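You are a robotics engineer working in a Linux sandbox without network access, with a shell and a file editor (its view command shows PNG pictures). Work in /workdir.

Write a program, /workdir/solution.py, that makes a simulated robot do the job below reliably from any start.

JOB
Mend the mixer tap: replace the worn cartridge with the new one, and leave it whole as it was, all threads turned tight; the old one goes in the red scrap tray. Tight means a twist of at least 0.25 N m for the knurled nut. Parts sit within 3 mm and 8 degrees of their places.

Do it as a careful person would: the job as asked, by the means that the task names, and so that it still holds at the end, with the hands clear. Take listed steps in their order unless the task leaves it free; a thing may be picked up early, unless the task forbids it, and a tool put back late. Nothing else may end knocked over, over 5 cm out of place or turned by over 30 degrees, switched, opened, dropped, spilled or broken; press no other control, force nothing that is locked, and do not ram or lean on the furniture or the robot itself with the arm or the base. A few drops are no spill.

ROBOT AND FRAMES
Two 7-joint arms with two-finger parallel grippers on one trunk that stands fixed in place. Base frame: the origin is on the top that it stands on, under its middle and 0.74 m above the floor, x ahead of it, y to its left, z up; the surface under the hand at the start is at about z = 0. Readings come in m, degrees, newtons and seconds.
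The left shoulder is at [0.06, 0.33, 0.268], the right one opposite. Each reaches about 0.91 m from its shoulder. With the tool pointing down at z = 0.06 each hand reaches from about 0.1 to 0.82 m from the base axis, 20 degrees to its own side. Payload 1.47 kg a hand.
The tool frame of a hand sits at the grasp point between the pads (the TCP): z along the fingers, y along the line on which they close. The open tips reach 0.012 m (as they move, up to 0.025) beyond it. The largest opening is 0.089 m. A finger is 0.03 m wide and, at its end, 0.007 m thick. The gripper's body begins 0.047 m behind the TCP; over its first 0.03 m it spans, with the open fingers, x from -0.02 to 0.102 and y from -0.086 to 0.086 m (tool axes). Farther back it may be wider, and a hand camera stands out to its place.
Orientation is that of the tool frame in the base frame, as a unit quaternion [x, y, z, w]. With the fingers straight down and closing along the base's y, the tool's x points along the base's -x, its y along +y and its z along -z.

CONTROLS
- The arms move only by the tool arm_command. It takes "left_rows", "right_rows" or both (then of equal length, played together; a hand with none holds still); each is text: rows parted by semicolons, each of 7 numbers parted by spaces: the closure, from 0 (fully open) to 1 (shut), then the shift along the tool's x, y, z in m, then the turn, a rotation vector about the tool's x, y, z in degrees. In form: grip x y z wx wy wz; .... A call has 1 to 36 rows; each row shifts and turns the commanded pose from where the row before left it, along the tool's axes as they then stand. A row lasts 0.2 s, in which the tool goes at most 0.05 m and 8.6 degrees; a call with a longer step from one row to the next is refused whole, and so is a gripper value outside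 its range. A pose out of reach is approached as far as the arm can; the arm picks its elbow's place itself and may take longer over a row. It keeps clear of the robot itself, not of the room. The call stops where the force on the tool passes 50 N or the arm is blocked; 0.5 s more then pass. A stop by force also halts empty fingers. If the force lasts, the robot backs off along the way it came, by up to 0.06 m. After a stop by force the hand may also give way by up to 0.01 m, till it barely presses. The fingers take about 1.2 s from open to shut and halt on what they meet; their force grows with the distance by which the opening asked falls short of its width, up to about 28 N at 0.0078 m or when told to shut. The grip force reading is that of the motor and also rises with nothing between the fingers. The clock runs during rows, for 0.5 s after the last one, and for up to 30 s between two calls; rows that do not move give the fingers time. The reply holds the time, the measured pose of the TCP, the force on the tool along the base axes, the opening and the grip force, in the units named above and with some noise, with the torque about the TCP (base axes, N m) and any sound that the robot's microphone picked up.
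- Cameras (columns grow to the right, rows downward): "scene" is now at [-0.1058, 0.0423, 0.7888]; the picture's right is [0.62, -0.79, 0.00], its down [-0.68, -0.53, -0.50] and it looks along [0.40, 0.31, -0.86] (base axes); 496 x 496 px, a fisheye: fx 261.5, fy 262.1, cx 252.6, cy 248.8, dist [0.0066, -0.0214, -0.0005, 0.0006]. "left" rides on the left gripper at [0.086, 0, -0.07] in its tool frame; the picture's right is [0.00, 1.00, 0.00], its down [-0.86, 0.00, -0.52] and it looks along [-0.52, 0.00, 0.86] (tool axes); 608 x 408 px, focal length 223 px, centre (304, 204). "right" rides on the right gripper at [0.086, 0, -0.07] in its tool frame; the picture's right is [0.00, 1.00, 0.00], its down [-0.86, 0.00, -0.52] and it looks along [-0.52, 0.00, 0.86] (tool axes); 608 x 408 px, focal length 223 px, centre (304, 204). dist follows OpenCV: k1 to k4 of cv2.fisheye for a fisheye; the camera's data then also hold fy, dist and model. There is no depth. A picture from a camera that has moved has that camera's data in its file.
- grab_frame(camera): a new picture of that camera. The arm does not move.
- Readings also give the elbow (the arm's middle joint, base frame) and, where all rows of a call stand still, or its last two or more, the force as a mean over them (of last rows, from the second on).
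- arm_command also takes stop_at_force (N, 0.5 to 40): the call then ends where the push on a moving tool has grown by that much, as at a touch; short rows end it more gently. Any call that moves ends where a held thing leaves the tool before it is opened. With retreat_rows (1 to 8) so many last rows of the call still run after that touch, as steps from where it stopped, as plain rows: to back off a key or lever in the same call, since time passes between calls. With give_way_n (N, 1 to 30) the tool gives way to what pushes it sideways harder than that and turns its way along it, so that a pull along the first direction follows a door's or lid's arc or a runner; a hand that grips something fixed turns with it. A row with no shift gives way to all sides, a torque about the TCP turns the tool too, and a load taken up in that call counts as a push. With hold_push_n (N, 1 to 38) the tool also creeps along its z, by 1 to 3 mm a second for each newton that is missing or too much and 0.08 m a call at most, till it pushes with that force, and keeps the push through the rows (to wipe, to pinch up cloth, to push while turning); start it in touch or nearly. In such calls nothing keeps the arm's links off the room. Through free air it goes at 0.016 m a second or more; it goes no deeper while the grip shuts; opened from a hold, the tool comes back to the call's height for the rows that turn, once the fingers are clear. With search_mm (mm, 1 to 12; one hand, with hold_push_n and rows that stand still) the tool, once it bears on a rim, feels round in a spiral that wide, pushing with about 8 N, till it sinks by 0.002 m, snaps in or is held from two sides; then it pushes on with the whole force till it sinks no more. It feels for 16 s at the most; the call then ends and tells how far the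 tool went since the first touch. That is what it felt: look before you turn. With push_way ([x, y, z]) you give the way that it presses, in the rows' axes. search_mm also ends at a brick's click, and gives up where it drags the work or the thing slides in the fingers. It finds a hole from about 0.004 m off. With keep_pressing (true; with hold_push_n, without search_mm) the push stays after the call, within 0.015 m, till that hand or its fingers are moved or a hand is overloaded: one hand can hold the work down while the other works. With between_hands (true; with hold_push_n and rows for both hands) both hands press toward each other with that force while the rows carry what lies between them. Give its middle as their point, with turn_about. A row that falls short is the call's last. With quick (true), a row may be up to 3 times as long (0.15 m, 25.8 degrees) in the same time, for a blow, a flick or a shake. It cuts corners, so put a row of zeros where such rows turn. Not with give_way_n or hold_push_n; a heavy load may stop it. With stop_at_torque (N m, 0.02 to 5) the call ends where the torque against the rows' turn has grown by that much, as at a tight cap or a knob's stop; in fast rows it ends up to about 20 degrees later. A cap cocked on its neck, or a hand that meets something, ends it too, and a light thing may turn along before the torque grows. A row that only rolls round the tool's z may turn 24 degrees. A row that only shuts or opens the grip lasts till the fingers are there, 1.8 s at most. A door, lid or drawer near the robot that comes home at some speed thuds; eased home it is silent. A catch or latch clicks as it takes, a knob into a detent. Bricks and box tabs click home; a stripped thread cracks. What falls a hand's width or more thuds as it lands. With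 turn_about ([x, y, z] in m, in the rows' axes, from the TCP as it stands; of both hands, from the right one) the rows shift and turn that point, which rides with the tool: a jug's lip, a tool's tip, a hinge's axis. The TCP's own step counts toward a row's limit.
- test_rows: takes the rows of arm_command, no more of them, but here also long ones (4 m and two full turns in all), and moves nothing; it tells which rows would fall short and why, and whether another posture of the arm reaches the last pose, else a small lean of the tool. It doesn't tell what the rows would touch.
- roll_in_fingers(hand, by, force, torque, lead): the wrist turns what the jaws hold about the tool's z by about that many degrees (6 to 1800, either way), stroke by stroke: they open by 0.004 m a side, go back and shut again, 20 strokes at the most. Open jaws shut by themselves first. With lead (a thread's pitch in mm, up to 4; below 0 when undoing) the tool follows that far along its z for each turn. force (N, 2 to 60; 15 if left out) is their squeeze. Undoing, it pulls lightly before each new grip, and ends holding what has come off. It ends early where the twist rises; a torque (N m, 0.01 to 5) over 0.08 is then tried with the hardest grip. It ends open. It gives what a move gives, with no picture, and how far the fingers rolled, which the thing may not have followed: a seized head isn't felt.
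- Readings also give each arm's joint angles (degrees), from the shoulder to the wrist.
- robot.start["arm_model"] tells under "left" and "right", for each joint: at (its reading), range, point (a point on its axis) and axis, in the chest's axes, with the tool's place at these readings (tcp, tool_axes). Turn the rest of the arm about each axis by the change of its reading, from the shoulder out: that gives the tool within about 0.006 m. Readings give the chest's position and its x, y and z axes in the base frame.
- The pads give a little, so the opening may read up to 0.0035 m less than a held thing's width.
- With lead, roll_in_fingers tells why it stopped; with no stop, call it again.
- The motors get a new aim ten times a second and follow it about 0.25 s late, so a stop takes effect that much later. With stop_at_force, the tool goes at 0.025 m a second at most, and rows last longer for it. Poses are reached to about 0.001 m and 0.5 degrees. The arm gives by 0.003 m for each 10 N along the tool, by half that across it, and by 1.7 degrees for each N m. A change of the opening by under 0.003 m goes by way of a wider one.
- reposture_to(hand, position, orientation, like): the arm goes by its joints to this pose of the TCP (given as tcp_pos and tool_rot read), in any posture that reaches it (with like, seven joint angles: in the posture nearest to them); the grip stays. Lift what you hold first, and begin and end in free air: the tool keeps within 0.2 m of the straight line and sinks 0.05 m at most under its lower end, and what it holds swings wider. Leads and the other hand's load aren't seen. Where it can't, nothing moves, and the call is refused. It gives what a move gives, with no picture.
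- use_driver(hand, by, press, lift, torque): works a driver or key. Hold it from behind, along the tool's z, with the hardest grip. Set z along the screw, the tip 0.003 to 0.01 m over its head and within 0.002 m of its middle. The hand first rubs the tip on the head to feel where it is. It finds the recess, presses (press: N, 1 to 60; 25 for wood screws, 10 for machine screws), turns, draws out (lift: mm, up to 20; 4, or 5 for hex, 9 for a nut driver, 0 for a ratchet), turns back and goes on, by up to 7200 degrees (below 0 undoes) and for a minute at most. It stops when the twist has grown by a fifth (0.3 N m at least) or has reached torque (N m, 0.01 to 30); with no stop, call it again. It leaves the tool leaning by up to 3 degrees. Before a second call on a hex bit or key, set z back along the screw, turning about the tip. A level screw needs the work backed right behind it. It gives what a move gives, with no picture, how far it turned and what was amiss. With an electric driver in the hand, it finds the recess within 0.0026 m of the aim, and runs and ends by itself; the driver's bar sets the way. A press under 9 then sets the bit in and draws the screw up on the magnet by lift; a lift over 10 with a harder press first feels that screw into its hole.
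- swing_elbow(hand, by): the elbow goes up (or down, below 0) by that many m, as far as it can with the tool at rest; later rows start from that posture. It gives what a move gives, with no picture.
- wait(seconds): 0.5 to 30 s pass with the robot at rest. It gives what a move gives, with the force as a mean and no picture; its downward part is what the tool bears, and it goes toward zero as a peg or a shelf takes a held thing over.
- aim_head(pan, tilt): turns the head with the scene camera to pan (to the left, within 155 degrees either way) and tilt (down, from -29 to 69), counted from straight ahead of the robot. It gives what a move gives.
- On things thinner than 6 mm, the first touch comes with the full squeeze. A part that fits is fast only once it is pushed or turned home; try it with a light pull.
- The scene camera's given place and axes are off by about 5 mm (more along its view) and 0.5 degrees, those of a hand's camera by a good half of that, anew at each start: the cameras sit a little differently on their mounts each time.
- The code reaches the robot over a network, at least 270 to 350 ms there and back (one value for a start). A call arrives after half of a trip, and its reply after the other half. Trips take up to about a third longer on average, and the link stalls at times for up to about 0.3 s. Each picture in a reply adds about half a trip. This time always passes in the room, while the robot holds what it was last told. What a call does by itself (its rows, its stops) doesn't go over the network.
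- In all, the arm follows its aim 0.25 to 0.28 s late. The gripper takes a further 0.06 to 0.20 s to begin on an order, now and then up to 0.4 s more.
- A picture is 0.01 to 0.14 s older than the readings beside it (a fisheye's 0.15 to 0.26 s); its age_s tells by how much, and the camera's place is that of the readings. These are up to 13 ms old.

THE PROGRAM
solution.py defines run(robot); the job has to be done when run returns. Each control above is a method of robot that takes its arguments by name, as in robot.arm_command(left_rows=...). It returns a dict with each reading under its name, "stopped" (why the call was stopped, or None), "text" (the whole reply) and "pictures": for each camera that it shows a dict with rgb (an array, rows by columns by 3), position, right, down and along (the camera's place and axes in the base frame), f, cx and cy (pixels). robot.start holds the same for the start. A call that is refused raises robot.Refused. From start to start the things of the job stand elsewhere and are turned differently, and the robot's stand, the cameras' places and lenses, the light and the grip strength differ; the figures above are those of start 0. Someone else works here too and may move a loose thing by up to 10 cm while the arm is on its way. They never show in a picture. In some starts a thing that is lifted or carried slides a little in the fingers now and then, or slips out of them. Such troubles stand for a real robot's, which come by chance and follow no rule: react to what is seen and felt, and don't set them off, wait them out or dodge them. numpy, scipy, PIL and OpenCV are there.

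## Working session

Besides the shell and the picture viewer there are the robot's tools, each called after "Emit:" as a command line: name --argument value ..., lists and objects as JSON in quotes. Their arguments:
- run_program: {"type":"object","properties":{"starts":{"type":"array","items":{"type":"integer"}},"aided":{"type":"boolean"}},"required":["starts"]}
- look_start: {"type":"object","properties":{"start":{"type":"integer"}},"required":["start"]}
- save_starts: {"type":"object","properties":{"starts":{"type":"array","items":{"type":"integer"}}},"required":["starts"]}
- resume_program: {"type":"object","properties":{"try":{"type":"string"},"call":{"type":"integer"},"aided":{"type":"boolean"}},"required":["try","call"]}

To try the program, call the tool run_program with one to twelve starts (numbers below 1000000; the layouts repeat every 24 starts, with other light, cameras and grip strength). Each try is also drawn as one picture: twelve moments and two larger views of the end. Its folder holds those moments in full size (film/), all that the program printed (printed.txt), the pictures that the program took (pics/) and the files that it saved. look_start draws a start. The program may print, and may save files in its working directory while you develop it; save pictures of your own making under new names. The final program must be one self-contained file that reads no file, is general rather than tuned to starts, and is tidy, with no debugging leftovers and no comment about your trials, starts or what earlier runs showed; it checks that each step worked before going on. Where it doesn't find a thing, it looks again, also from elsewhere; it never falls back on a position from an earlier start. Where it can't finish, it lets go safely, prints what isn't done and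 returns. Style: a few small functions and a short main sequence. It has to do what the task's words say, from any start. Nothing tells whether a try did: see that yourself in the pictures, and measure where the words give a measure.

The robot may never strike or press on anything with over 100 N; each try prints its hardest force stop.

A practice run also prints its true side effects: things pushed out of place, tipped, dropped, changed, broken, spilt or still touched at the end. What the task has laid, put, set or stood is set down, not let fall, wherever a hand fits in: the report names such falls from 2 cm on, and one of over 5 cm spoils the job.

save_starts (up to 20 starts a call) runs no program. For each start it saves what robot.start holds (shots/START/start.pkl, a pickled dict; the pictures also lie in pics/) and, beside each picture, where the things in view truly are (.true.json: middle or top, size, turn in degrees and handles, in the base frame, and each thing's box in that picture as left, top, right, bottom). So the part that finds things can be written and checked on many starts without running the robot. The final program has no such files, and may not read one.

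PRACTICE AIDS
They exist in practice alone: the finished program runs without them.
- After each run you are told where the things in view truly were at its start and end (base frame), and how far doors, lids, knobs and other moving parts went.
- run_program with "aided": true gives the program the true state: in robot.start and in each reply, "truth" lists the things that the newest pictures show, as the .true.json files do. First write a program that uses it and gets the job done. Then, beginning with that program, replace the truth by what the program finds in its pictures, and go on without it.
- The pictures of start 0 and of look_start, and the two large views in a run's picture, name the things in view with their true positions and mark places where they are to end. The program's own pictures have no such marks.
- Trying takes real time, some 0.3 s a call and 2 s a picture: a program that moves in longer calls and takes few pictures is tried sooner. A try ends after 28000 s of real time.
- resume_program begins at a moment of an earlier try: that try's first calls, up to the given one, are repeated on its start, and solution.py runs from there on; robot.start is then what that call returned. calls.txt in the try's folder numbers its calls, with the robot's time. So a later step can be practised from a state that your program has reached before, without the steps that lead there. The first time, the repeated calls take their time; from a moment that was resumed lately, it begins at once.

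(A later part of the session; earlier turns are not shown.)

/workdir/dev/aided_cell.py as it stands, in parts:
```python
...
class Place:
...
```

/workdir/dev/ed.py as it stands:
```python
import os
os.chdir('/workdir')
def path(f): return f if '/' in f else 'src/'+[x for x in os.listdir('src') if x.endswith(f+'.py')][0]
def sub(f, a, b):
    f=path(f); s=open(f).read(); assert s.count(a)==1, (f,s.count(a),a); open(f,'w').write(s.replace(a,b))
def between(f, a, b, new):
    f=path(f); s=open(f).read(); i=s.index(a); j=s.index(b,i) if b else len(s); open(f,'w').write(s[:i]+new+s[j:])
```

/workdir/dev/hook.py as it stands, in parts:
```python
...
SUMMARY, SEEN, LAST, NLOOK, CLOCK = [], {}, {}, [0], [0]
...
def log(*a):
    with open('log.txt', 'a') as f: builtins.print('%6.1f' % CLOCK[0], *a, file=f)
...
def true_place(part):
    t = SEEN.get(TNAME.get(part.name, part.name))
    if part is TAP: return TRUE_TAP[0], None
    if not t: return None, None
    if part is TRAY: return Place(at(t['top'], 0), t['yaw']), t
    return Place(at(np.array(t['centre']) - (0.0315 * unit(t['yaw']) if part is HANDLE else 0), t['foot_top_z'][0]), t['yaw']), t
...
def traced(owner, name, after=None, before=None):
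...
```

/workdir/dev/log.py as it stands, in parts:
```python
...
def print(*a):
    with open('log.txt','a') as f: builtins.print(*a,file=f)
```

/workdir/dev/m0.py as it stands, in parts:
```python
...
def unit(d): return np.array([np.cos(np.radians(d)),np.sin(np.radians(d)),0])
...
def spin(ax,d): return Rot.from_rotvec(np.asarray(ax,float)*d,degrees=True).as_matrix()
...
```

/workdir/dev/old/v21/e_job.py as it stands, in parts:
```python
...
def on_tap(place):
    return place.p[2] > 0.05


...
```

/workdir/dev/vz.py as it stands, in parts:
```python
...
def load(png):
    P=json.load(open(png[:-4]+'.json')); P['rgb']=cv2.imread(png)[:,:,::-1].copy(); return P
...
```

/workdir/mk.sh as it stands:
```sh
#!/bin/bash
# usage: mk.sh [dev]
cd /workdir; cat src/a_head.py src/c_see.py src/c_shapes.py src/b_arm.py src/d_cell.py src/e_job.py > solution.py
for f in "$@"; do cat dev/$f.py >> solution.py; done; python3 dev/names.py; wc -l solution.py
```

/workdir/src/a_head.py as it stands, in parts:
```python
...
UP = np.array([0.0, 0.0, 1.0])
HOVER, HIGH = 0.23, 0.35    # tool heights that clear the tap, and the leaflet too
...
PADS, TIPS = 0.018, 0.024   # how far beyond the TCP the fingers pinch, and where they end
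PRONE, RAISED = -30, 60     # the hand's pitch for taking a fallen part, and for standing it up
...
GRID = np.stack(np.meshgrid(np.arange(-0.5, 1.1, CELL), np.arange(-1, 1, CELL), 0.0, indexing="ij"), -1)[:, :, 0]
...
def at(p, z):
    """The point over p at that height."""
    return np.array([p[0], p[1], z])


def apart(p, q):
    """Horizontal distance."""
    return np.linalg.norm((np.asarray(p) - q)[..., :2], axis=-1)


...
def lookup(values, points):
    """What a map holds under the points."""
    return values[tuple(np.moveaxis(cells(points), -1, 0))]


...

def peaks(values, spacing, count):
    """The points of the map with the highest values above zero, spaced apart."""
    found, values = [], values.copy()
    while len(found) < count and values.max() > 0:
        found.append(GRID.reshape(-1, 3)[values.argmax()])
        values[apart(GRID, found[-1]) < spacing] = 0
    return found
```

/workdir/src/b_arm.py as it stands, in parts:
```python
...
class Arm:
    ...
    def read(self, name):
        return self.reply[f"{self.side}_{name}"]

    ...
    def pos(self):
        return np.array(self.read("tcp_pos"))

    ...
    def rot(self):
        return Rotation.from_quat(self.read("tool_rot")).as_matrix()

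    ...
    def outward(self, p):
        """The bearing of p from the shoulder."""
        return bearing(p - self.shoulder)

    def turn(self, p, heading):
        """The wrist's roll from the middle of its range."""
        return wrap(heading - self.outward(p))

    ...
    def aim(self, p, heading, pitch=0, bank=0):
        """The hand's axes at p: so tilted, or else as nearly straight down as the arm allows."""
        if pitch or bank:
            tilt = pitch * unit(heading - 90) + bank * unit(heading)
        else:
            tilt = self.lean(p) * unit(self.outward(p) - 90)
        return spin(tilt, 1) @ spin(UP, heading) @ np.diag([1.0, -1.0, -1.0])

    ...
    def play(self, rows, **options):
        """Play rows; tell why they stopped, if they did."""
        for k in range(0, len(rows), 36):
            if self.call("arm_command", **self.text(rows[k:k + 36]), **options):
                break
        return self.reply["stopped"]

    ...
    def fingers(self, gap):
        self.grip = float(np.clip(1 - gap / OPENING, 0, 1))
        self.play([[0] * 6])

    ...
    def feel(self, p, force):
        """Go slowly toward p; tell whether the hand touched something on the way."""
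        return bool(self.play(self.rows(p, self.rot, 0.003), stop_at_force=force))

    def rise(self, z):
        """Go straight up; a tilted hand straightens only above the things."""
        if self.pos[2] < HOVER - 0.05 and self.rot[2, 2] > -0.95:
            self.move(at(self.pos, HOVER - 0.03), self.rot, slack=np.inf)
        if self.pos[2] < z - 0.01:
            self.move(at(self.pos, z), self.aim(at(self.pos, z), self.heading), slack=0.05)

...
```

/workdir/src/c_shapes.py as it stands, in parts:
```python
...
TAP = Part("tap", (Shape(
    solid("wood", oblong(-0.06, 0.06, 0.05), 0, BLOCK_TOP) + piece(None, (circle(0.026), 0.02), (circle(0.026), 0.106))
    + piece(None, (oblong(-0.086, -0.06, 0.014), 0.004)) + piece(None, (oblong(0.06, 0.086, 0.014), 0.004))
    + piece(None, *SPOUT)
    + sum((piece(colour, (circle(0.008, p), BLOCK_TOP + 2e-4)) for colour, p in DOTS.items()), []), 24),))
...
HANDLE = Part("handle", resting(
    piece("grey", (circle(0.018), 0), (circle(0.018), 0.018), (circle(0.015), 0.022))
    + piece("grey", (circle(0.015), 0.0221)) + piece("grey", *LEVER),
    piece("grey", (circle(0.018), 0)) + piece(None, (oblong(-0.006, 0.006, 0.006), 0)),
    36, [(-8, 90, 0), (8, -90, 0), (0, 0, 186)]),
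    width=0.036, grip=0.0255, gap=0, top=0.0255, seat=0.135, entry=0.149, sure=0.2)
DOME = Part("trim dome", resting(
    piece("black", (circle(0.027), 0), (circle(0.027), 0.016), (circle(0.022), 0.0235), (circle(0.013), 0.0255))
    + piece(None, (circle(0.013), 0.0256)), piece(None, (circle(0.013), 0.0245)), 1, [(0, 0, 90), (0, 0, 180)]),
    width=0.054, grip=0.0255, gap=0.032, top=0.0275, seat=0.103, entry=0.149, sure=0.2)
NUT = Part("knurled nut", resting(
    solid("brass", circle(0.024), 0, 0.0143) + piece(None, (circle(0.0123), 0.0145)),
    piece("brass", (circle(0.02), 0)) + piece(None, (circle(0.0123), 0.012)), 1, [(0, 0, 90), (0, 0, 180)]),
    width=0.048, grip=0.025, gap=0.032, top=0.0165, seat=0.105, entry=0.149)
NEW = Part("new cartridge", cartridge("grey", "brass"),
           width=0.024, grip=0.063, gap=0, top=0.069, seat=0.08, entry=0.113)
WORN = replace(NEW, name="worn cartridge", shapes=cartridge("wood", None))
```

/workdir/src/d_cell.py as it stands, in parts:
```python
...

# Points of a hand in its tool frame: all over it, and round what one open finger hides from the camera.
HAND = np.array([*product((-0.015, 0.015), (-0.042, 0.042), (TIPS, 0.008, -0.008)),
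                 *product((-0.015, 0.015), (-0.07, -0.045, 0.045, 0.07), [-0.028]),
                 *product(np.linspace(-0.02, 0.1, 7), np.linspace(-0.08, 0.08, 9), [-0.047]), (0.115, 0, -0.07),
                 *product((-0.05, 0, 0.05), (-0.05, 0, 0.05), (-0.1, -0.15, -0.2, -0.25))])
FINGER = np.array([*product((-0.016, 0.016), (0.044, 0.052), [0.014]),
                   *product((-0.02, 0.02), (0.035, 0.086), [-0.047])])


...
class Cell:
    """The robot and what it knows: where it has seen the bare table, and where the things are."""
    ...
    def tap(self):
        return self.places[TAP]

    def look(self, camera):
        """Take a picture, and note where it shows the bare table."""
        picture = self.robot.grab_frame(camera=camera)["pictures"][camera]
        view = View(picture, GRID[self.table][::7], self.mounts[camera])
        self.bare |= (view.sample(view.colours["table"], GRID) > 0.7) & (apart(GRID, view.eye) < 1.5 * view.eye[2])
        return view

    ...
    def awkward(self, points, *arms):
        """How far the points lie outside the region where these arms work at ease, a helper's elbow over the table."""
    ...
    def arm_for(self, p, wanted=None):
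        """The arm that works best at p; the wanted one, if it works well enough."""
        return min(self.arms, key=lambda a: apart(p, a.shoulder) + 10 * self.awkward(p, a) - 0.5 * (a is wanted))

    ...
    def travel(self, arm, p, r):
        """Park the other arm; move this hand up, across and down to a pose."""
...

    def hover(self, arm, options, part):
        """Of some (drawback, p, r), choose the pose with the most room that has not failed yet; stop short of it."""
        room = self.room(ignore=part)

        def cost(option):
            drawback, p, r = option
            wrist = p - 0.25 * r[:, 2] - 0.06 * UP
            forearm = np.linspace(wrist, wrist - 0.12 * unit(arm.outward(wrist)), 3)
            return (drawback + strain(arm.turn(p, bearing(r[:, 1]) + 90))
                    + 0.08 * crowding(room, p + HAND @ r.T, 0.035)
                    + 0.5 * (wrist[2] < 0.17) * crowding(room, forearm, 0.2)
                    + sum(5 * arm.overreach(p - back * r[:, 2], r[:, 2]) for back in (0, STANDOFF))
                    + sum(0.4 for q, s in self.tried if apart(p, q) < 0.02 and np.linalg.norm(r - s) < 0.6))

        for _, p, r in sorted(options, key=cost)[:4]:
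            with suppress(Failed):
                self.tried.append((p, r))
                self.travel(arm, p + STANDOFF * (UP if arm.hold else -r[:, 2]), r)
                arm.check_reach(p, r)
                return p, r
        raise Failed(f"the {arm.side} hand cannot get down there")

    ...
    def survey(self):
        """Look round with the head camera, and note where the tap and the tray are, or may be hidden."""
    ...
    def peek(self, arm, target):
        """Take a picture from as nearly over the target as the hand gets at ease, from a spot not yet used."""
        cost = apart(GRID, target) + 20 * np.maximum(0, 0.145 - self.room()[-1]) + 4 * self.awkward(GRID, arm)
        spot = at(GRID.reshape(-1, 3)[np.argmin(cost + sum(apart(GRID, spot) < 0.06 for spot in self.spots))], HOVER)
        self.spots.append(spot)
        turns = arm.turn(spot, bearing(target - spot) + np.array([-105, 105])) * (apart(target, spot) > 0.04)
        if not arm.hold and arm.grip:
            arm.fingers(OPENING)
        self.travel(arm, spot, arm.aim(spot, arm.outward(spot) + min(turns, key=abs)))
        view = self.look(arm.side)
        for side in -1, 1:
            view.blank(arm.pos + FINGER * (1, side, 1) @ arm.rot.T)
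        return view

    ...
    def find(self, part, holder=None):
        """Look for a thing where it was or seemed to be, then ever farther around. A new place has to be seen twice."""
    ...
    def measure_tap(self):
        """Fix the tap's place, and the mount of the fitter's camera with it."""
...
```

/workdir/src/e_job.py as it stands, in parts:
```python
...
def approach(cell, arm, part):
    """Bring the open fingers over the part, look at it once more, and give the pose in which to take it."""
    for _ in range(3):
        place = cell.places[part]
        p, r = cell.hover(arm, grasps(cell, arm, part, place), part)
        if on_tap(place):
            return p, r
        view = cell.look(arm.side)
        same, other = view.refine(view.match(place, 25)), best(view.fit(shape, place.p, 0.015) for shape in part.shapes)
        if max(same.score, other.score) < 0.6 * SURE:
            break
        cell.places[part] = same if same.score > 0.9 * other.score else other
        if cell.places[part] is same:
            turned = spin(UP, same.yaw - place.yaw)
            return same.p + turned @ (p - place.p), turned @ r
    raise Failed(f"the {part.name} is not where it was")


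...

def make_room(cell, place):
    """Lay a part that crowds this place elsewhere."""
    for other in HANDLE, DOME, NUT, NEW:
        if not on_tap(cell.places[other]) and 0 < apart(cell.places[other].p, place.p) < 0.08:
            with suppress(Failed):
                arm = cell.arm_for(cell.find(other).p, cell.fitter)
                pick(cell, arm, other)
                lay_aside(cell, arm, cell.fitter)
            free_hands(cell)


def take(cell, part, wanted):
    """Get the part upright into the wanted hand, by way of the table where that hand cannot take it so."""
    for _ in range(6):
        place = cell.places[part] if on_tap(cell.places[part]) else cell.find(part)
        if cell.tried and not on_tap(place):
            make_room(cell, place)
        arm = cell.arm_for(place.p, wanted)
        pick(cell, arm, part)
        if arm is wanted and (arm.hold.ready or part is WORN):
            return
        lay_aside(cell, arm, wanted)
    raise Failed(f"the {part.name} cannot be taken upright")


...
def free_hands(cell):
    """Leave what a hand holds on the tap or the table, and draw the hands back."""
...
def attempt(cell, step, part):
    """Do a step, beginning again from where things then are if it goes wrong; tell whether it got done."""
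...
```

```bash
cd /workdir; awk '$1>=672 && $1<=691 || $1>778 && $1<815' runs/037_start133/log.txt | grep -vE "FIT other" | sed -E 's/stopped in row.*/STOP/; s/J \[[^]]*\]//; s/ T \[[^]]*\]//' | cut -c1-135 | head -30; python3 dev/slips2.py 037
```

```text
 676.2    move l [0.3014, 0.1515, 0.0703] h 256.0 lean 0.1 F [0.2, -0.3, -0.6] w 0.0705  
 676.2 LOOK 40 approach
 676.2 FIT score 0.36 shape 0 at [0.301  0.1538 0.    ] err [0.2 1.2] yaw 0.3
 676.2 FIT score 0.17 shape 1 at [0.3004 0.1463 0.    ] err [-0.4 -6.3] yaw 9.1
 676.2 FIT score 0.15 shape 2 at [0.2985 0.1471 0.    ] err [-2.3 -5.4] yaw -7.5
 676.2 FIT score 0.25 shape 3 at [0.2997 0.1493 0.    ] err [-1.1 -3.2] yaw -180.0
 680.2    move l [0.3013, 0.1538, 0.0707] h 256.0 lean 0.0 F [0.0, 0.0, -0.3] w 0.0705  
 684.7    feel l [0.3017, 0.1536, 0.0256] h 256.0 lean 0.0 F [0.7, -1.0, 0.0] w 0.0705  
 686.5    fingers l [0.3017, 0.1536, 0.0256] h 256.0 lean 0.0 F [0.06, -0.06, 0.08] w 0.0361  
 688.5    move l [0.3011, 0.1538, 0.0555] h 256.0 lean 0.1 F [0.0, 0.9, -0.7] w 0.0361  
 688.5 LOOK 41 held
 688.5 HELD handle in tool [ 1.2  0.6 48.5] centre [-30.3  -0.6  26.5] yaw err 1.9 tilt 6 tilt (0, 0)
 778.6    roll l [0.5767, 0.0649, 0.1742] h 2.6 lean 5.2 F [0.3, -0.9, 1.1] w 0.0357  STOP
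 778.6 PRINT fit handle: the handle does not go on
 780.6    move l [0.576, 0.0637, 0.23] h 2.5 lean 5.2 F [-0.1, 0.1, -1.2] w 0.0357  
 780.6 LOOK 42 held
 780.6 HELD handle in tool [-0.4  0.2 40.1] centre [-29.7  -4.8  19.4] yaw err 9.4 tilt 0 tilt (0, 0)
 784.4    reposture_to l [0.2983, 0.146, 0.1699] h 247.4 lean 0.3 F [-0.1, -0.1, -1.3] w 0.0357  
 789.7    move l [0.2969, 0.1461, 0.0692] h 247.4 lean 0.2 F [-0.4, -0.4, -1.0] w 0.0357  
 793.2    feel l [0.2988, 0.1453, 0.041] h 247.4 lean 0.2 F [0.3, 0.7, -1.3] w 0.0357  STOP
 794.6    fingers l [0.299, 0.1451, 0.0411] h 247.2 lean 0.2 F [-0.13, -0.02, -0.08] w 0.0516  
 797.1    move l [0.2976, 0.1459, 0.2314] h 247.2 lean 0.2 F [0.4, 0.3, 0.1] w 0.0516  
 799.0    fingers l [0.2977, 0.1459, 0.2312] h 247.2 lean 0.2 F [-0.08, 0.14, -0.07] w 0.0  
 801.6    reposture_to l [0.5816, 0.0646, 0.2302] h -22.5 lean 0.3 F [0.2, 0.6, -0.5] w 0.0  
 803.3    move l [0.5798, 0.0636, 0.2064] h -22.6 lean 0.3 F [0.3, 0.3, 0.1] w 0.0  
 805.0    move l [0.5815, 0.0648, 0.2058] h -23.1 lean 0.2 F [0.3, -0.4, -0.8] w 0.0  
 806.4    move l [0.5798, 0.0645, 0.207] h -22.6 lean 0.3 F [0.5, -0.1, 0.0] w 0.0  
 809.6    feel l [0.5818, 0.0644, 0.177] h -22.6 lean 0.3 F [0.4, 0.2, 0.4] w 0.0  
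 811.2    move l [0.5811, 0.0647, 0.2312] h -22.6 lean 0.2 F [-0.4, -0.7, 0.0] w 0.0  
 811.2 PRESS handle proud -7.5
0.06 (from 0.03) 037_start14 knurle move 0.0 0.01 
0.07 (from 0.20) 037_start102 knurle move 0.0 0.01 
0.07 (from 0.04) 037_start58 trim d move 0.05 0.01 
0.09 (from 0.09) 037_start141 new ca feel 0.0 0.01 
0.14 (from 0.23) 037_start14 new ca move 0.0 0.02 
0.16 (from 0.09) 037_start14 new ca move 0.0 0.01 
0.18 (from 0.06) 037_start58 trim d move 0.0 0.14 
0.19 (from 0.16) 037_start133 handle move 0.0 0.03 
0.19 (from 0.16) 037_start58 handle move 0.0 0.14 
0.20 (from 0.20) 037_start58 handle move 0.0 0.04 
0.20 (from 0.21) 037_start14 handle repost 0.21 0.04 
0.20 (from 0.19) 037_start104 knurle repost 0.19 0.0 
0.21 (from 0.09) 037_start132 new ca move 0.0 0.05 
0.22 (from 0.18) 037_start58 worn c move 0.0 0.11 
0.23 (from 0.23) 037_start7 new ca repost 0.11 0.05 
0.24 (from 0.06) 037_start7 new ca move 0.0 0.04 
0.35 (from 0.35) 037_start7 worn c move 0.0 0.0 
```

```bash
cd /workdir; cp -r src dev/old/v34; python3 - <<'EOF'
exec(open('/workdir/dev/ed.py').read())
s=open('/workdir/src/e_job.py').read()
a=s.index('def make_room'); b=s.index('def take(')
s=s[:a]+'''def rake(cell, arm, part):
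    """Draw a part that lies too near to something toward free table, with the tips of the shut fingers."""
    place, room = cell.places[part], cell.room(ignore=part)
    top = place.p + max(corners[:, 2].max() for _, corners in place.shape.pieces[:2]) * UP
    merit = room[0] + room[4] - 2 * cell.awkward(GRID, arm) - 9 * (apart(GRID, top) > 0.08)
    options = []
    for heading, pitch in product(range(0, 360, 15), (PRONE, 0, RAISED)):
        r = arm.aim(top + TIPS * UP, heading, pitch)
        options.append((0.2 * abs(r[2, 1]), top - r @ (-0.012 * np.sign(pitch), 0, TIPS), r))
    arm.fingers(0)
    p, _ = cell.hover(arm, options, part, SHUT_HAND)
    if arm.feel(p + 0.02 * UP, 3) or arm.feel(p - 0.02 * UP, 3):
        rows = arm.rows(arm.pos + highest(merit) - place.p, arm.rot, 0.004)
        arm.play(rows, hold_push_n=4, push_way=(-arm.rot[2]).tolist(), stop_at_force=15)
    arm.rise(HOVER)


def make_room(cell, arm, part):
    """Rake a low part that the hand has failed to get at, and find it again."""
    place = cell.places[part]
    tall = on_tap(place) or place.upright and part in (NEW, WORN)
    if len(cell.tried) > 1 and not tall and lookup(cell.room(ignore=part)[0], place.p) < 0.07:
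        with suppress(Failed):
            rake(cell, arm, part)
        free_hands(cell)
        cell.find(part)


'''+s[b:]
open('/workdir/src/e_job.py','w').write(s)
sub('job','''        if cell.tried and not on_tap(place):
            make_room(cell, place)
        arm = cell.arm_for(place.p, wanted)
''','''        arm = cell.arm_for(place.p, wanted)
        make_room(cell, arm, part)
''')
sub('job','''    for _ in range(3):
        place = cell.places[part]
        p, r = cell.hover''','''    for doubt in 0.9, 0.7, 0.5:
        place = cell.places[part]
        p, r = cell.hover''')
sub('job','''same.score > 0.9 * other.score''','''same.score > doubt * other.score''')
sub('head','''def peaks(values, spacing, count):''','''def highest(values):
    """The point of the map with the highest value."""
    return GRID.reshape(-1, 3)[values.argmax()]


def peaks(values, spacing, count):''')
sub('head','''found.append(GRID.reshape(-1, 3)[values.argmax()])''','''found.append(highest(values))''')
sub('cell','''at(GRID.reshape(-1, 3)[np.argmin(cost + sum(apart(GRID, spot) < 0.06 for spot in self.spots))], HOVER)''','''at(highest(-cost - sum(apart(GRID, spot) < 0.06 for spot in self.spots)), HOVER)''')
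sub('cell','''# Points of a hand in its tool frame: all over it, and round what one open finger hides from the camera.
HAND = np.array([*product((-0.015, 0.015), (-0.042, 0.042), (TIPS, 0.008, -0.008)),
                 *product((-0.015, 0.015), (-0.07, -0.045, 0.045, 0.07), [-0.028]),
                 *product(np.linspace(-0.02, 0.1, 7), np.linspace(-0.08, 0.08, 9), [-0.047]), (0.115, 0, -0.07),
                 *product((-0.05, 0, 0.05), (-0.05, 0, 0.05), (-0.1, -0.15, -0.2, -0.25))])
''','''# Points of a hand in its tool frame: all over it, and round what one open finger hides from the camera.
BODY = [*product(np.linspace(-0.02, 0.1, 7), np.linspace(-0.08, 0.08, 9), [-0.047]), (0.115, 0, -0.07),
        *product((-0.05, 0, 0.05), (-0.05, 0, 0.05), (-0.1, -0.15, -0.2, -0.25))]
OPEN_HAND = np.array([*product((-0.015, 0.015), (-0.042, 0.042), (TIPS, 0.008, -0.008)),
                      *product((-0.015, 0.015), (-0.07, -0.045, 0.045, 0.07), [-0.028]), *BODY])
SHUT_HAND = np.array([*product((-0.015, 0.015), (-0.01, 0.01), (TIPS, 0.008, -0.008)),
                      *product((-0.015, 0.015), (-0.04, 0, 0.04), [-0.028]), *BODY])
''')
sub('cell','''def hover(self, arm, options, part):''','''def hover(self, arm, options, part, hand=OPEN_HAND):''')
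sub('cell','''p + HAND @ r.T''','''p + hand @ r.T''')
EOF
cat > dev/res.py <<'EOF'

# ======== resume: measure again, take the parts' places from the truth, and do the remaining steps
def _run(robot):
    cell = Cell(robot)
    for a in cell.arms:
        a.parked = a.pos[2] > 0.8
        if a.parked: a.home = at(a.shoulder + 0.4 * unit(a.outward(a.pos)), HIGH)
    cell.survey(); cell.measure_tap()
    for part in HANDLE, DOME, NUT, NEW, WORN:
        q, t = true_place(part)
        if q: cell.places[part] = Place(at(q.p, part.seat if q.p[2] > 0.05 else 0), q.yaw, part.shapes[0], 0.3)
    for step in STEPS:
        if not attempt(cell, *step): break
STEPS = [(lambda c, p: take(c, p, c.fitter), NUT)]
EOF
./mk.sh hook res
```

```text
unused: ['b_unused']
1275 solution.py
```

Emit:
resume_program --try "037_start104" --call 200 --aided true

```text
start 104: the program ran to its end; ended at 584 s after 77 calls; force stops 0; side effects: mt nut is still touched; picture: runs/038_start104/film.png
truly, at the start (base frame, m): new cartridge middle [0.17, 0.006, 0.035], turned -15.0 degrees; tap handle middle [0.274, -0.224, 0.15], turned -45.0 degrees; trim dome middle [0.251, -0.202, 0.117], turned -45.0 degrees; scrap top [0.555, -0.69, 0.004], turned -49.0 degrees; leaflet middle [0.425, 0.023, 0.133], turned -40.0 degrees; red scrap tray middle [0.555, -0.69, 0.015], turned -49.0 degrees
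truly, at the end (base frame, m): new cartridge middle [0.251, -0.202, 0.115], turned -47.0 degrees; tap handle middle [0.435, -0.465, 0.017], turned -20.0 degrees; knurled nut middle [0.267, -0.407, 0.038], turned 1.0 degrees; trim dome middle [0.509, -0.341, 0.014], turned -35.0 degrees; red scrap tray middle [0.555, -0.69, 0.015], turned -49.0 degrees
['tap err [-257.2  140. ] -24.7', '485:<lambda> knurled nut: the right hand did not get through: stopped in row 3 (right hand): the force on the tool'] cpu 10 t 583
```

```bash
cd /workdir; awk '$1>=485' runs/038_start104/log.txt | grep -vE "FIT " | sed -E 's/stopped in row.*/STOP/; s/J \[[^]]*\]//; s/ T \[[^]]*\]//' | cut -c1-135 | head -34
```

```text
 485.7    move r [0.3034, -0.3333, 0.0254] h 225.2 lean 0.4 F [-0.9, -0.5, 0.0] w 0.083  STOP
 485.7 PRINT <lambda> knurled nut: the right hand did not get through: STOP
 487.1    fingers r [0.304, -0.3337, 0.0256] h 225.0 lean 0.5 F [-0.56, 0.37, 0.69] w 0.0886  
 489.6    move r [0.3046, -0.3343, 0.2284] h 224.9 lean 0.3 F [0.3, 0.5, 0.5] w 0.0886  
 493.4    reposture_to r [0.3039, -0.3335, 0.2308] h -0.9 lean 0.2 F [0.3, -0.8, 0.2] w 0.0886  
 493.4 LOOK 11 peek
 493.4 SEARCH knurled nut score 0.52 shape 0 at [ 0.3041 -0.3335  0.    ] err [ 0.1 -0.5] yaw 23.0
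 493.4 PICK knurled nut right
 496.2    fingers r [0.3039, -0.3335, 0.2307] h -1.0 lean 0.2 F [0.18, 0.08, -0.15] w 0.0828  
 499.3    reposture_to r [0.2956, -0.3645, 0.2302] h 255.0 lean 0.1 F [0.4, -0.2, -0.1] w 0.0828  
 501.4    move r [0.2968, -0.3636, 0.2302] h 254.8 lean 29.9 F [0.6, 0.4, -0.7] w 0.0828  
 509.2    move r [0.2947, -0.3638, 0.0684] h 255.1 lean 30.0 F [0.3, -0.3, -0.2] w 0.0828  
 509.2 LOOK 12 approach
 511.8    move r [0.2963, -0.3625, 0.0671] h 255.0 lean 29.9 F [-0.8, -0.5, -0.3] w 0.0828  
 513.3    move r [0.2967, -0.3629, 0.0684] h 254.9 lean 30.4 F [-0.5, 0.4, 0.8] w 0.0828  
 517.6    feel r [0.302, -0.3436, 0.0297] h 255.1 lean 30.4 F [-0.1, 0.2, -0.1] w 0.0828  
 519.1    move r [0.3023, -0.3402, 0.0289] h 255.0 lean 29.8 F [0.1, 0.0, -0.8] w 0.0828  
 520.6    move r [0.301, -0.3423, 0.0289] h 255.1 lean 29.9 F [0.0, -0.1, -0.6] w 0.0828  
 523.0    fingers r [0.3011, -0.3423, 0.0289] h 255.1 lean 29.9 F [-0.1, 0.04, 0.19] w 0.0472  
 525.5    move r [0.288, -0.39, 0.0603] h 255.1 lean 29.9 F [-0.7, -0.3, -0.5] w 0.0472  
 525.5 LOOK 13 held
 525.5 HELD knurled nut in tool [ 6.6  0.3 30. ] centre [ 2.6  0.3 23.1] yaw err 23.0 tilt 0 tilt (-30, 0)
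 528.4    move r [0.2888, -0.3899, 0.1996] h 255.1 lean 29.9 F [-0.6, -0.6, -1.2] w 0.0472  
 530.4    move r [0.2881, -0.3903, 0.23] h 254.7 lean 0.3 F [-0.2, -0.1, -0.1] w 0.0472  
 532.1    reposture_to r [0.2692, -0.4149, 0.23] h -80.2 lean 0.0 F [0.7, -0.6, -0.1] w 0.0472  
 534.2    move r [0.2698, -0.4155, 0.2305] h -79.8 lean 30.5 F [-0.1, -0.7, -0.8] w 0.0472  
 542.0    move r [0.2689, -0.4155, 0.0672] h -80.3 lean 29.4 F [0.3, 0.3, -0.4] w 0.0472  
 546.2    feel r [0.2697, -0.4152, 0.0287] h -80.4 lean 29.4 F [0.0, -0.1, -0.2] w 0.0472  STOP
 547.8    fingers r [0.2697, -0.4151, 0.0286] h -80.2 lean 29.5 F [0.08, 0.02, 0.02] w 0.063  
 549.4    release r [0.2719, -0.4337, 0.0634] h -80.4 lean 29.4 F [0.1, 1.0, -0.9] w 0.063  
 551.5    move r [0.2729, -0.4345, 0.2001] h -80.4 lean 29.4 F [0.0, 0.3, 0.3] w 0.063  
 553.5    move r [0.2726, -0.434, 0.2302] h -79.8 lean 0.3 F [-0.1, -0.3, -0.6] w 0.063  
 555.2    fingers r [0.2727, -0.4339, 0.2302] h -79.9 lean 0.3 F [-0.17, -0.11, -0.14] w 0.0888  
 557.4    reposture_to r [0.2682, -0.4061, 0.2301] h -20.1 lean 0.0 F [0.1, 0.1, 0.5] w 0.0888  
```

```bash
cd /workdir; awk '$1>=445 && $1<=486' runs/038_start104/log.txt | grep -vE "FIT |LOOK" | sed -E 's/J \[[^]]*\]//; s/ T \[[^]]*\]//' | cut -c1-200 | tail -14; python3 - <<'EOF'
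import pickle,glob
for f in sorted(glob.glob('/workdir/runs/038_start104/data/*.pkl'))[:6]:
    print(f[-14:],[ (t['centre'],t['tilt']) for t in pickle.load(open(f,'rb'))['truth'] if 'nut' in t['name']])
EOF
```

```text
 450.4    reposture_to r [0.21, -0.2424, 0.3499] h 70.3 lean 0.2 F [0.3, 0.3, -0.5] w 0.0889  
 454.2    reposture_to r [0.2101, -0.2421, 0.2297] h -9.5 lean 0.2 F [-0.3, 0.1, 0.0] w 0.0889  
 458.1    reposture_to r [0.2102, -0.2426, 0.3503] h -89.5 lean 0.3 F [0.6, -0.1, -0.5] w 0.0889  
 458.1 TAP score 0.26 shape 0 at [ 0.2518 -0.201   0.    ] err [-257.2  140. ] yaw -24.7 fitter right mount [1.3 1.8 0.5 4.  1.3 0.7]
 462.5    reposture_to r [0.3042, -0.3345, 0.2301] h -0.8 lean 0.1 F [-0.2, 1.3, -0.2] w 0.0889  
 462.5 SEARCH knurled nut score 0.49 shape 0 at [ 0.3046 -0.3334  0.    ] err [ 0.6 -0.4] yaw 23.0
 462.5 PICK knurled nut right
 465.0    fingers r [0.3041, -0.3345, 0.2299] h -0.8 lean 0.0 F [0.24, -0.55, 0.02] w 0.083  
 468.7    reposture_to r [0.3047, -0.3333, 0.2303] h 225.0 lean 0.1 F [0.1, -0.1, 0.5] w 0.083  
 476.6    move r [0.3051, -0.3327, 0.0695] h 225.0 lean 0.1 F [0.0, 0.2, -0.1] w 0.083  
 479.4    move r [0.3037, -0.3332, 0.0697] h 225.0 lean 0.1 F [0.3, 0.0, 0.0] w 0.083  
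 483.7    feel r [0.3035, -0.3334, 0.0258] h 225.0 lean 0.1 F [-0.1, 0.9, -0.2] w 0.083  
 485.7    move r [0.3034, -0.3333, 0.0254] h 225.2 lean 0.4 F [-0.9, -0.5, 0.0] w 0.083  stopped in row 3 (right hand): the force on the tool changed by as much as 
 485.7 PRINT <lambda> knurled nut: the right hand did not get through: stopped in row 3 (right hand): the force on the tool changed by as much as was asked; the commanded pose now lies on the row's li
001_survey.pkl [([0.304, -0.333, 0.008], 0)]
002_survey.pkl [([0.304, -0.333, 0.008], 0)]
003_survey.pkl [([0.304, -0.333, 0.008], 0)]
a/004_peek.pkl [([0.304, -0.333, 0.008], 0)]
sight_dots.pkl [([0.304, -0.333, 0.008], 0)]
sight_dots.pkl [([0.304, -0.333, 0.008], 0)]
```

```bash
cd /workdir; cat > dev/exp5.py <<'EOF'

# ======== experiment: lay parts in cramped places, then fetch them
def where(part):
    t = true_place(part)[1]; return np.array(t['centre']), t['tilt']
_make_room = make_room
def make_room(cell, arm, part):
    a = where(part); n = NLOOK[0]
    _make_room(cell, arm, part)
    if NLOOK[0] > n:
        b = where(part); SUMMARY.append('rake %.2f t%d' % (apart(a[0], b[0]), b[1])); log('RAKED', a, b)
traced(None, 'rake', None, lambda c, arm, part: log('RAKE', part.name))
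def print(*a):
    log('PRINT', *a); SUMMARY.append('x')
def fetch(cell, part): take(cell, part, cell.fitter)
def _run(robot):
    rng = np.random.default_rng(int(robot.start['pictures']['scene']['rgb'].sum()))
    cell = Cell(robot)
    for step in (inspect, NEW), (remove, HANDLE), (remove, DOME), (remove, NUT): attempt(cell, *step)
    arm = cell.fitter
    for trial in range(6):
        part = [NUT, DOME, HANDLE, NUT, DOME, NEW][trial]
        if not attempt(cell, fetch, part) or CLOCK[0] > 1900: break
        angle = cell.tap.yaw + rng.choice([-1, 1]) * rng.uniform(25, 150 if trial > 2 else 60)
        p = at(cell.tap.p + rng.uniform(0.06, 0.085) * unit(angle), HOVER)
        try:
            cell.travel(arm, p, arm.aim(p, arm.outward(p) + np.clip(arm.turn(p, angle), -150, 150)))
            arm.feel(at(p, 0.03), 3)
        except (Failed, Slipped): pass
        arm.hold = None; arm.fingers(arm.read('width') + 0.006); arm.rise(HOVER); cell.look(arm.side, 'laid')
        cell.places[part] = Place(at(p, 0), 0, part.shapes[0], 0.3)
        c, tilt = where(part); q = (c - cell.tap.p) @ spin(UP, cell.tap.yaw)
        SUMMARY.append('|%d %s %.2f %.2f %.2f t%d' % (CLOCK[0], part.name.split()[-1][:4], *q, tilt))
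        if trial % 2 == rng.integers(2): cell.tried += [(np.zeros(3), np.eye(3))] * 2
        if not attempt(cell, fetch, part): SUMMARY.append('LOST')
    attempt(cell, leave, TAP)
    SUMMARY[:] = [' '.join(SUMMARY[1:])]
EOF
./mk.sh hook exp5
```

```text
unused: ['b_unused']
1297 solution.py
```

Emit:
run_program --starts '[104,1,4,12,17,14]' --aided true

```text
start 104: the program ran to its end; ended at 1767 s after 784 calls; force stops 0; side effects: none; picture: runs/039_start104/film.png
truly, at the start (base frame, m): new cartridge middle [0.17, 0.006, 0.035], turned -15.0 degrees; tap handle middle [0.274, -0.224, 0.15], turned -45.0 degrees; trim dome middle [0.251, -0.202, 0.117], turned -45.0 degrees; scrap top [0.555, -0.69, 0.004], turned -49.0 degrees; leaflet middle [0.425, 0.023, 0.133], turned -40.0 degrees; red scrap tray middle [0.555, -0.69, 0.015], turned -49.0 degrees
truly, at the end (base frame, m): new cartridge middle [0.191, -0.065, 0.035], turned 33.0 degrees; tap handle middle [0.547, -0.34, 0.017], turned -1.0 degrees; knurled nut middle [0.399, -0.454, 0.008], turned -7.0 degrees; trim dome middle [0.55, -0.485, 0.014], turned -174.0 degrees; worn cartridge middle [0.251, -0.202, 0.115], turned -45.0 degrees; scrap top [0.555, -0.69, 0.004], turned -49.0 degrees
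['x |344 nut 0.05 0.06 0.02 t90 |510 dome 0.04 -0.07 0.03 t33 rake 0.02 t25 x |942 hand 0.22 -0.01 0.01 t90 x x rake 0.01 t90 x rake 0.01 t90 |1429 nut 0.28 -0.05 0.01 t0 |1537 dome 0.04 0.06 0.03 t34 |1708 cart -0.03 0.08 0.04 t0'] cpu 118 t 1766

start 1: the program ran to its end; ended at 2024 s after 931 calls; force stops 0; side effects: none; picture: runs/039_start1/film.png
truly, at the start (base frame, m): new cartridge middle [0.654, 0.209, 0.035], turned -145.0 degrees; tap handle middle [0.548, 0.065, 0.15], turned -180.0 degrees; trim dome middle [0.58, 0.065, 0.117], turned 180.0 degrees; scrap top [0.02, 0.195, 0.004], turned 176.0 degrees; leaflet middle [0.606, -0.14, 0.133], turned -160.0 degrees
truly, at the end (base frame, m): new cartridge middle [0.654, 0.209, 0.035], turned -145.0 degrees; tap handle middle [0.294, 0.154, 0.017], turned -151.0 degrees; knurled nut middle [0.274, 0.026, 0.008], turned -48.0 degrees; trim dome middle [0.503, 0.194, 0.014], turned 1.0 degrees; worn cartridge middle [0.58, 0.065, 0.115], turned -179.0 degrees; scrap top [0.02, 0.195, 0.004], turned 176.0 degrees
['x |353 nut 0.04 0.06 0.02 t45 rake 0.00 t45 x rake 0.01 t34 x x |686 dome 0.01 -0.13 0.01 t180 rake 0.00 t180 x x x x x x x x x'] cpu 90 t 2023

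start 4: the program ran to its end; ended at 1736 s after 769 calls; force stops 2, the hardest at 50 N; side effects: none; picture: runs/039_start4/film.png
truly, at the start (base frame, m): new cartridge middle [0.307, -0.24, 0.035], turned -2.0 degrees; tap handle middle [0.165, -0.148, 0.15], turned 90.0 degrees; trim dome middle [0.165, -0.18, 0.117], turned 90.0 degrees; scrap top [0.295, 0.38, 0.004], turned 86.0 degrees
truly, at the end (base frame, m): new cartridge middle [0.305, -0.208, 0.035], turned 89.0 degrees; tap handle middle [0.292, 0.1, 0.017], turned 61.0 degrees; knurled nut middle [0.273, -0.382, 0.008], turned 137.0 degrees; trim dome middle [0.291, -0.053, 0.014], turned -8.0 degrees; worn cartridge middle [0.165, -0.18, 0.115], turned 90.0 degrees; scrap top [0.295, 0.38, 0.004], turned 86.0 degrees
['x |346 nut 0.04 0.06 0.02 t54 rake 0.05 t180 |695 dome 0.04 -0.07 0.03 t31 |827 hand 0.06 -0.10 0.03 t10 rake 0.06 t10 |964 nut 0.14 -0.09 0.01 t180 rake 0.07 t180 |1275 dome 0.06 0.05 0.03 t32 |1582 cart -0.11 -0.08 0.02 t90 rake 0.00 t90'] cpu 102 t 1735

start 12: the program ran to its end; ended at 1962 s after 881 calls; force stops 1, the hardest at 50 N; side effects: none; picture: runs/039_start12/film.png
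truly, at the start (base frame, m): new cartridge middle [0.072, -0.09, 0.035], turned 177.0 degrees; tap handle middle [0.235, -0.152, 0.15], turned -90.0 degrees; trim dome middle [0.235, -0.12, 0.117], turned -90.0 degrees; leaflet middle [0.544, -0.181, 0.133], turned -70.0 degrees
truly, at the end (base frame, m): new cartridge middle [0.341, 0.202, 0.035], turned -74.0 degrees; tap handle middle [0.233, 0.072, 0.017], turned -112.0 degrees; knurled nut middle [0.364, -0.275, 0.008], turned 43.0 degrees; trim dome middle [0.322, -0.425, 0.014], turned -105.0 degrees; worn cartridge middle [0.235, -0.12, 0.115], turned -91.0 degrees; scrap top [0.105, -0.68, 0.004], turned -94.0 degrees
['|341 nut 0.12 0.14 0.01 t0 |452 dome -0.01 -0.09 0.01 t180 |779 hand 0.11 -0.07 0.01 t90 x x rake 0.00 t90 x rake 0.00 t90 |1230 nut 0.10 -0.10 0.01 t180 x x rake 0.08 t180 x |1710 dome -0.02 -0.07 0.03 t30 x x'] cpu 109 t 1961

start 17: the program ran to its end; ended at 2512 s after 1184 calls; force stops 0; side effects: none; picture: runs/039_start17/film.png
truly, at the start (base frame, m): new cartridge middle [0.317, 0.132, 0.035], turned 178.0 degrees; tap handle middle [0.165, 0.152, 0.15], turned 90.0 degrees; trim dome middle [0.165, 0.12, 0.117], turned 90.0 degrees; scrap top [0.295, 0.68, 0.004], turned 86.0 degrees; red scrap tray middle [0.295, 0.68, 0.015], turned 86.0 degrees
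truly, at the end (base frame, m): new cartridge middle [0.316, 0.136, 0.035], turned -177.0 degrees; tap handle middle [0.239, -0.098, 0.017], turned 113.0 degrees; knurled nut middle [0.268, 0.016, 0.008], turned -52.0 degrees; trim dome middle [0.124, 0.178, 0.028], turned 101.0 degrees; worn cartridge middle [0.165, 0.12, 0.115], turned 90.0 degrees
['|299 nut 0.08 0.10 0.01 t180 |525 dome 0.09 -0.11 0.01 t0 |632 hand 0.11 0.10 0.04 t122 rake 0.00 t174 726 REFUSED 726 REFUSED 726 REFUSED x rake 0.01 t174 820 REFUSED 820 REFUSED 820 REFUSED x rake 0.00 t174 913 REFUSED 913 REFUSED 913 REFUSED x rake 0.07 t174 |1248 nut 0.06 -0.09 0.01 t180 x x x |1739 dome 0.05 0.06 0.03 t34 x x x 1960 REFUSED 1960 REFUSED 1960 REFUSED x 1983 REFUSED 1983 REFUSED 1983 REFUSED 2025 REFUSED 2025 REFUSED 2025 REFUSED x 2073 REFUSED 2073 REFUSED 2073 REFUSED 2085 REFUSED 2085 REFUSED 2085 REFUSED x 2113 REFUSED 2113 REFUSED 2113 REFUSED 2139 REFUSED 2139 REFUSED 2139 REFUSED x x x x 2366 REFUSED x 2421 REFUSED 2421 REFUSED 2421 REFUSED 2438 REFUSED 2438 REFUSED 2438 REFUSED 2454 REFUSED 2454 REFUSED 2454 REFUSED x LOST x'] cpu 232 t 2511

start 14: the program ran to its end; ended at 2602 s after 1151 calls; force stops 1, the hardest at 50 N; side effects: none; picture: runs/039_start14/film.png
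truly, at the start (base frame, m): new cartridge middle [0.184, -0.313, 0.035], turned -112.0 degrees; tap handle middle [0.115, -0.098, 0.15], turned 90.0 degrees; trim dome middle [0.115, -0.13, 0.117], turned 90.0 degrees
truly, at the end (base frame, m): new cartridge middle [0.255, -0.148, 0.035], turned 0.0 degrees; tap handle middle [0.231, 0.006, 0.017], turned -117.0 degrees; trim dome middle [0.065, -0.186, 0.026], turned 177.0 degrees; worn cartridge middle [0.115, -0.13, 0.115], turned 90.0 degrees; scrap top [0.245, 0.43, 0.004], turned 86.0 degrees
['|325 nut 0.06 0.09 0.01 t180 350 REFUSED 350 REFUSED 350 REFUSED 350 REFUSED 350 REFUSED 350 REFUSED x rake 0.00 t180 x rake 0.00 t180 538 REFUSED 538 REFUSED 538 REFUSED 538 REFUSED 538 REFUSED 538 REFUSED x 612 LEANT rake 0.00 t180 x |950 dome 0.08 -0.09 0.01 t0 rake 0.01 t0 |1077 hand 0.01 -0.04 0.04 t0 x rake 0.07 t174 |1430 nut -0.03 -0.06 0.02 t48 x |1598 dome -0.05 0.05 0.03 t37 x x x x x x x x x x x x LOST'] cpu 271 t 2601
```

```bash
cd /workdir; ls; cat mk.sh; wc -l src/*; ls runs | tail -20
```

```text
__pycache__
dev
last.sh
lg.sh
ls_truth.py
mk.sh
mka.sh
mont.py
pics
runs
shots
solution.py
src
start0
v
#!/bin/bash
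# usage: mk.sh [dev]
cd /workdir; cat src/a_head.py src/c_see.py src/c_shapes.py src/b_arm.py src/d_cell.py src/e_job.py > solution.py
for f in "$@"; do cat dev/$f.py >> solution.py; done; python3 dev/names.py; wc -l solution.py
   91 src/a_head.py
  191 src/b_arm.py
  191 src/c_see.py
   85 src/c_shapes.py
  260 src/d_cell.py
  329 src/e_job.py
 1147 total
036_start164
037_start102
037_start104
037_start120
037_start132
037_start133
037_start14
037_start141
037_start17
037_start58
037_start62
037_start7
037_start87
038_start104
039_start1
039_start104
039_start12
039_start14
039_start17
039_start4
```

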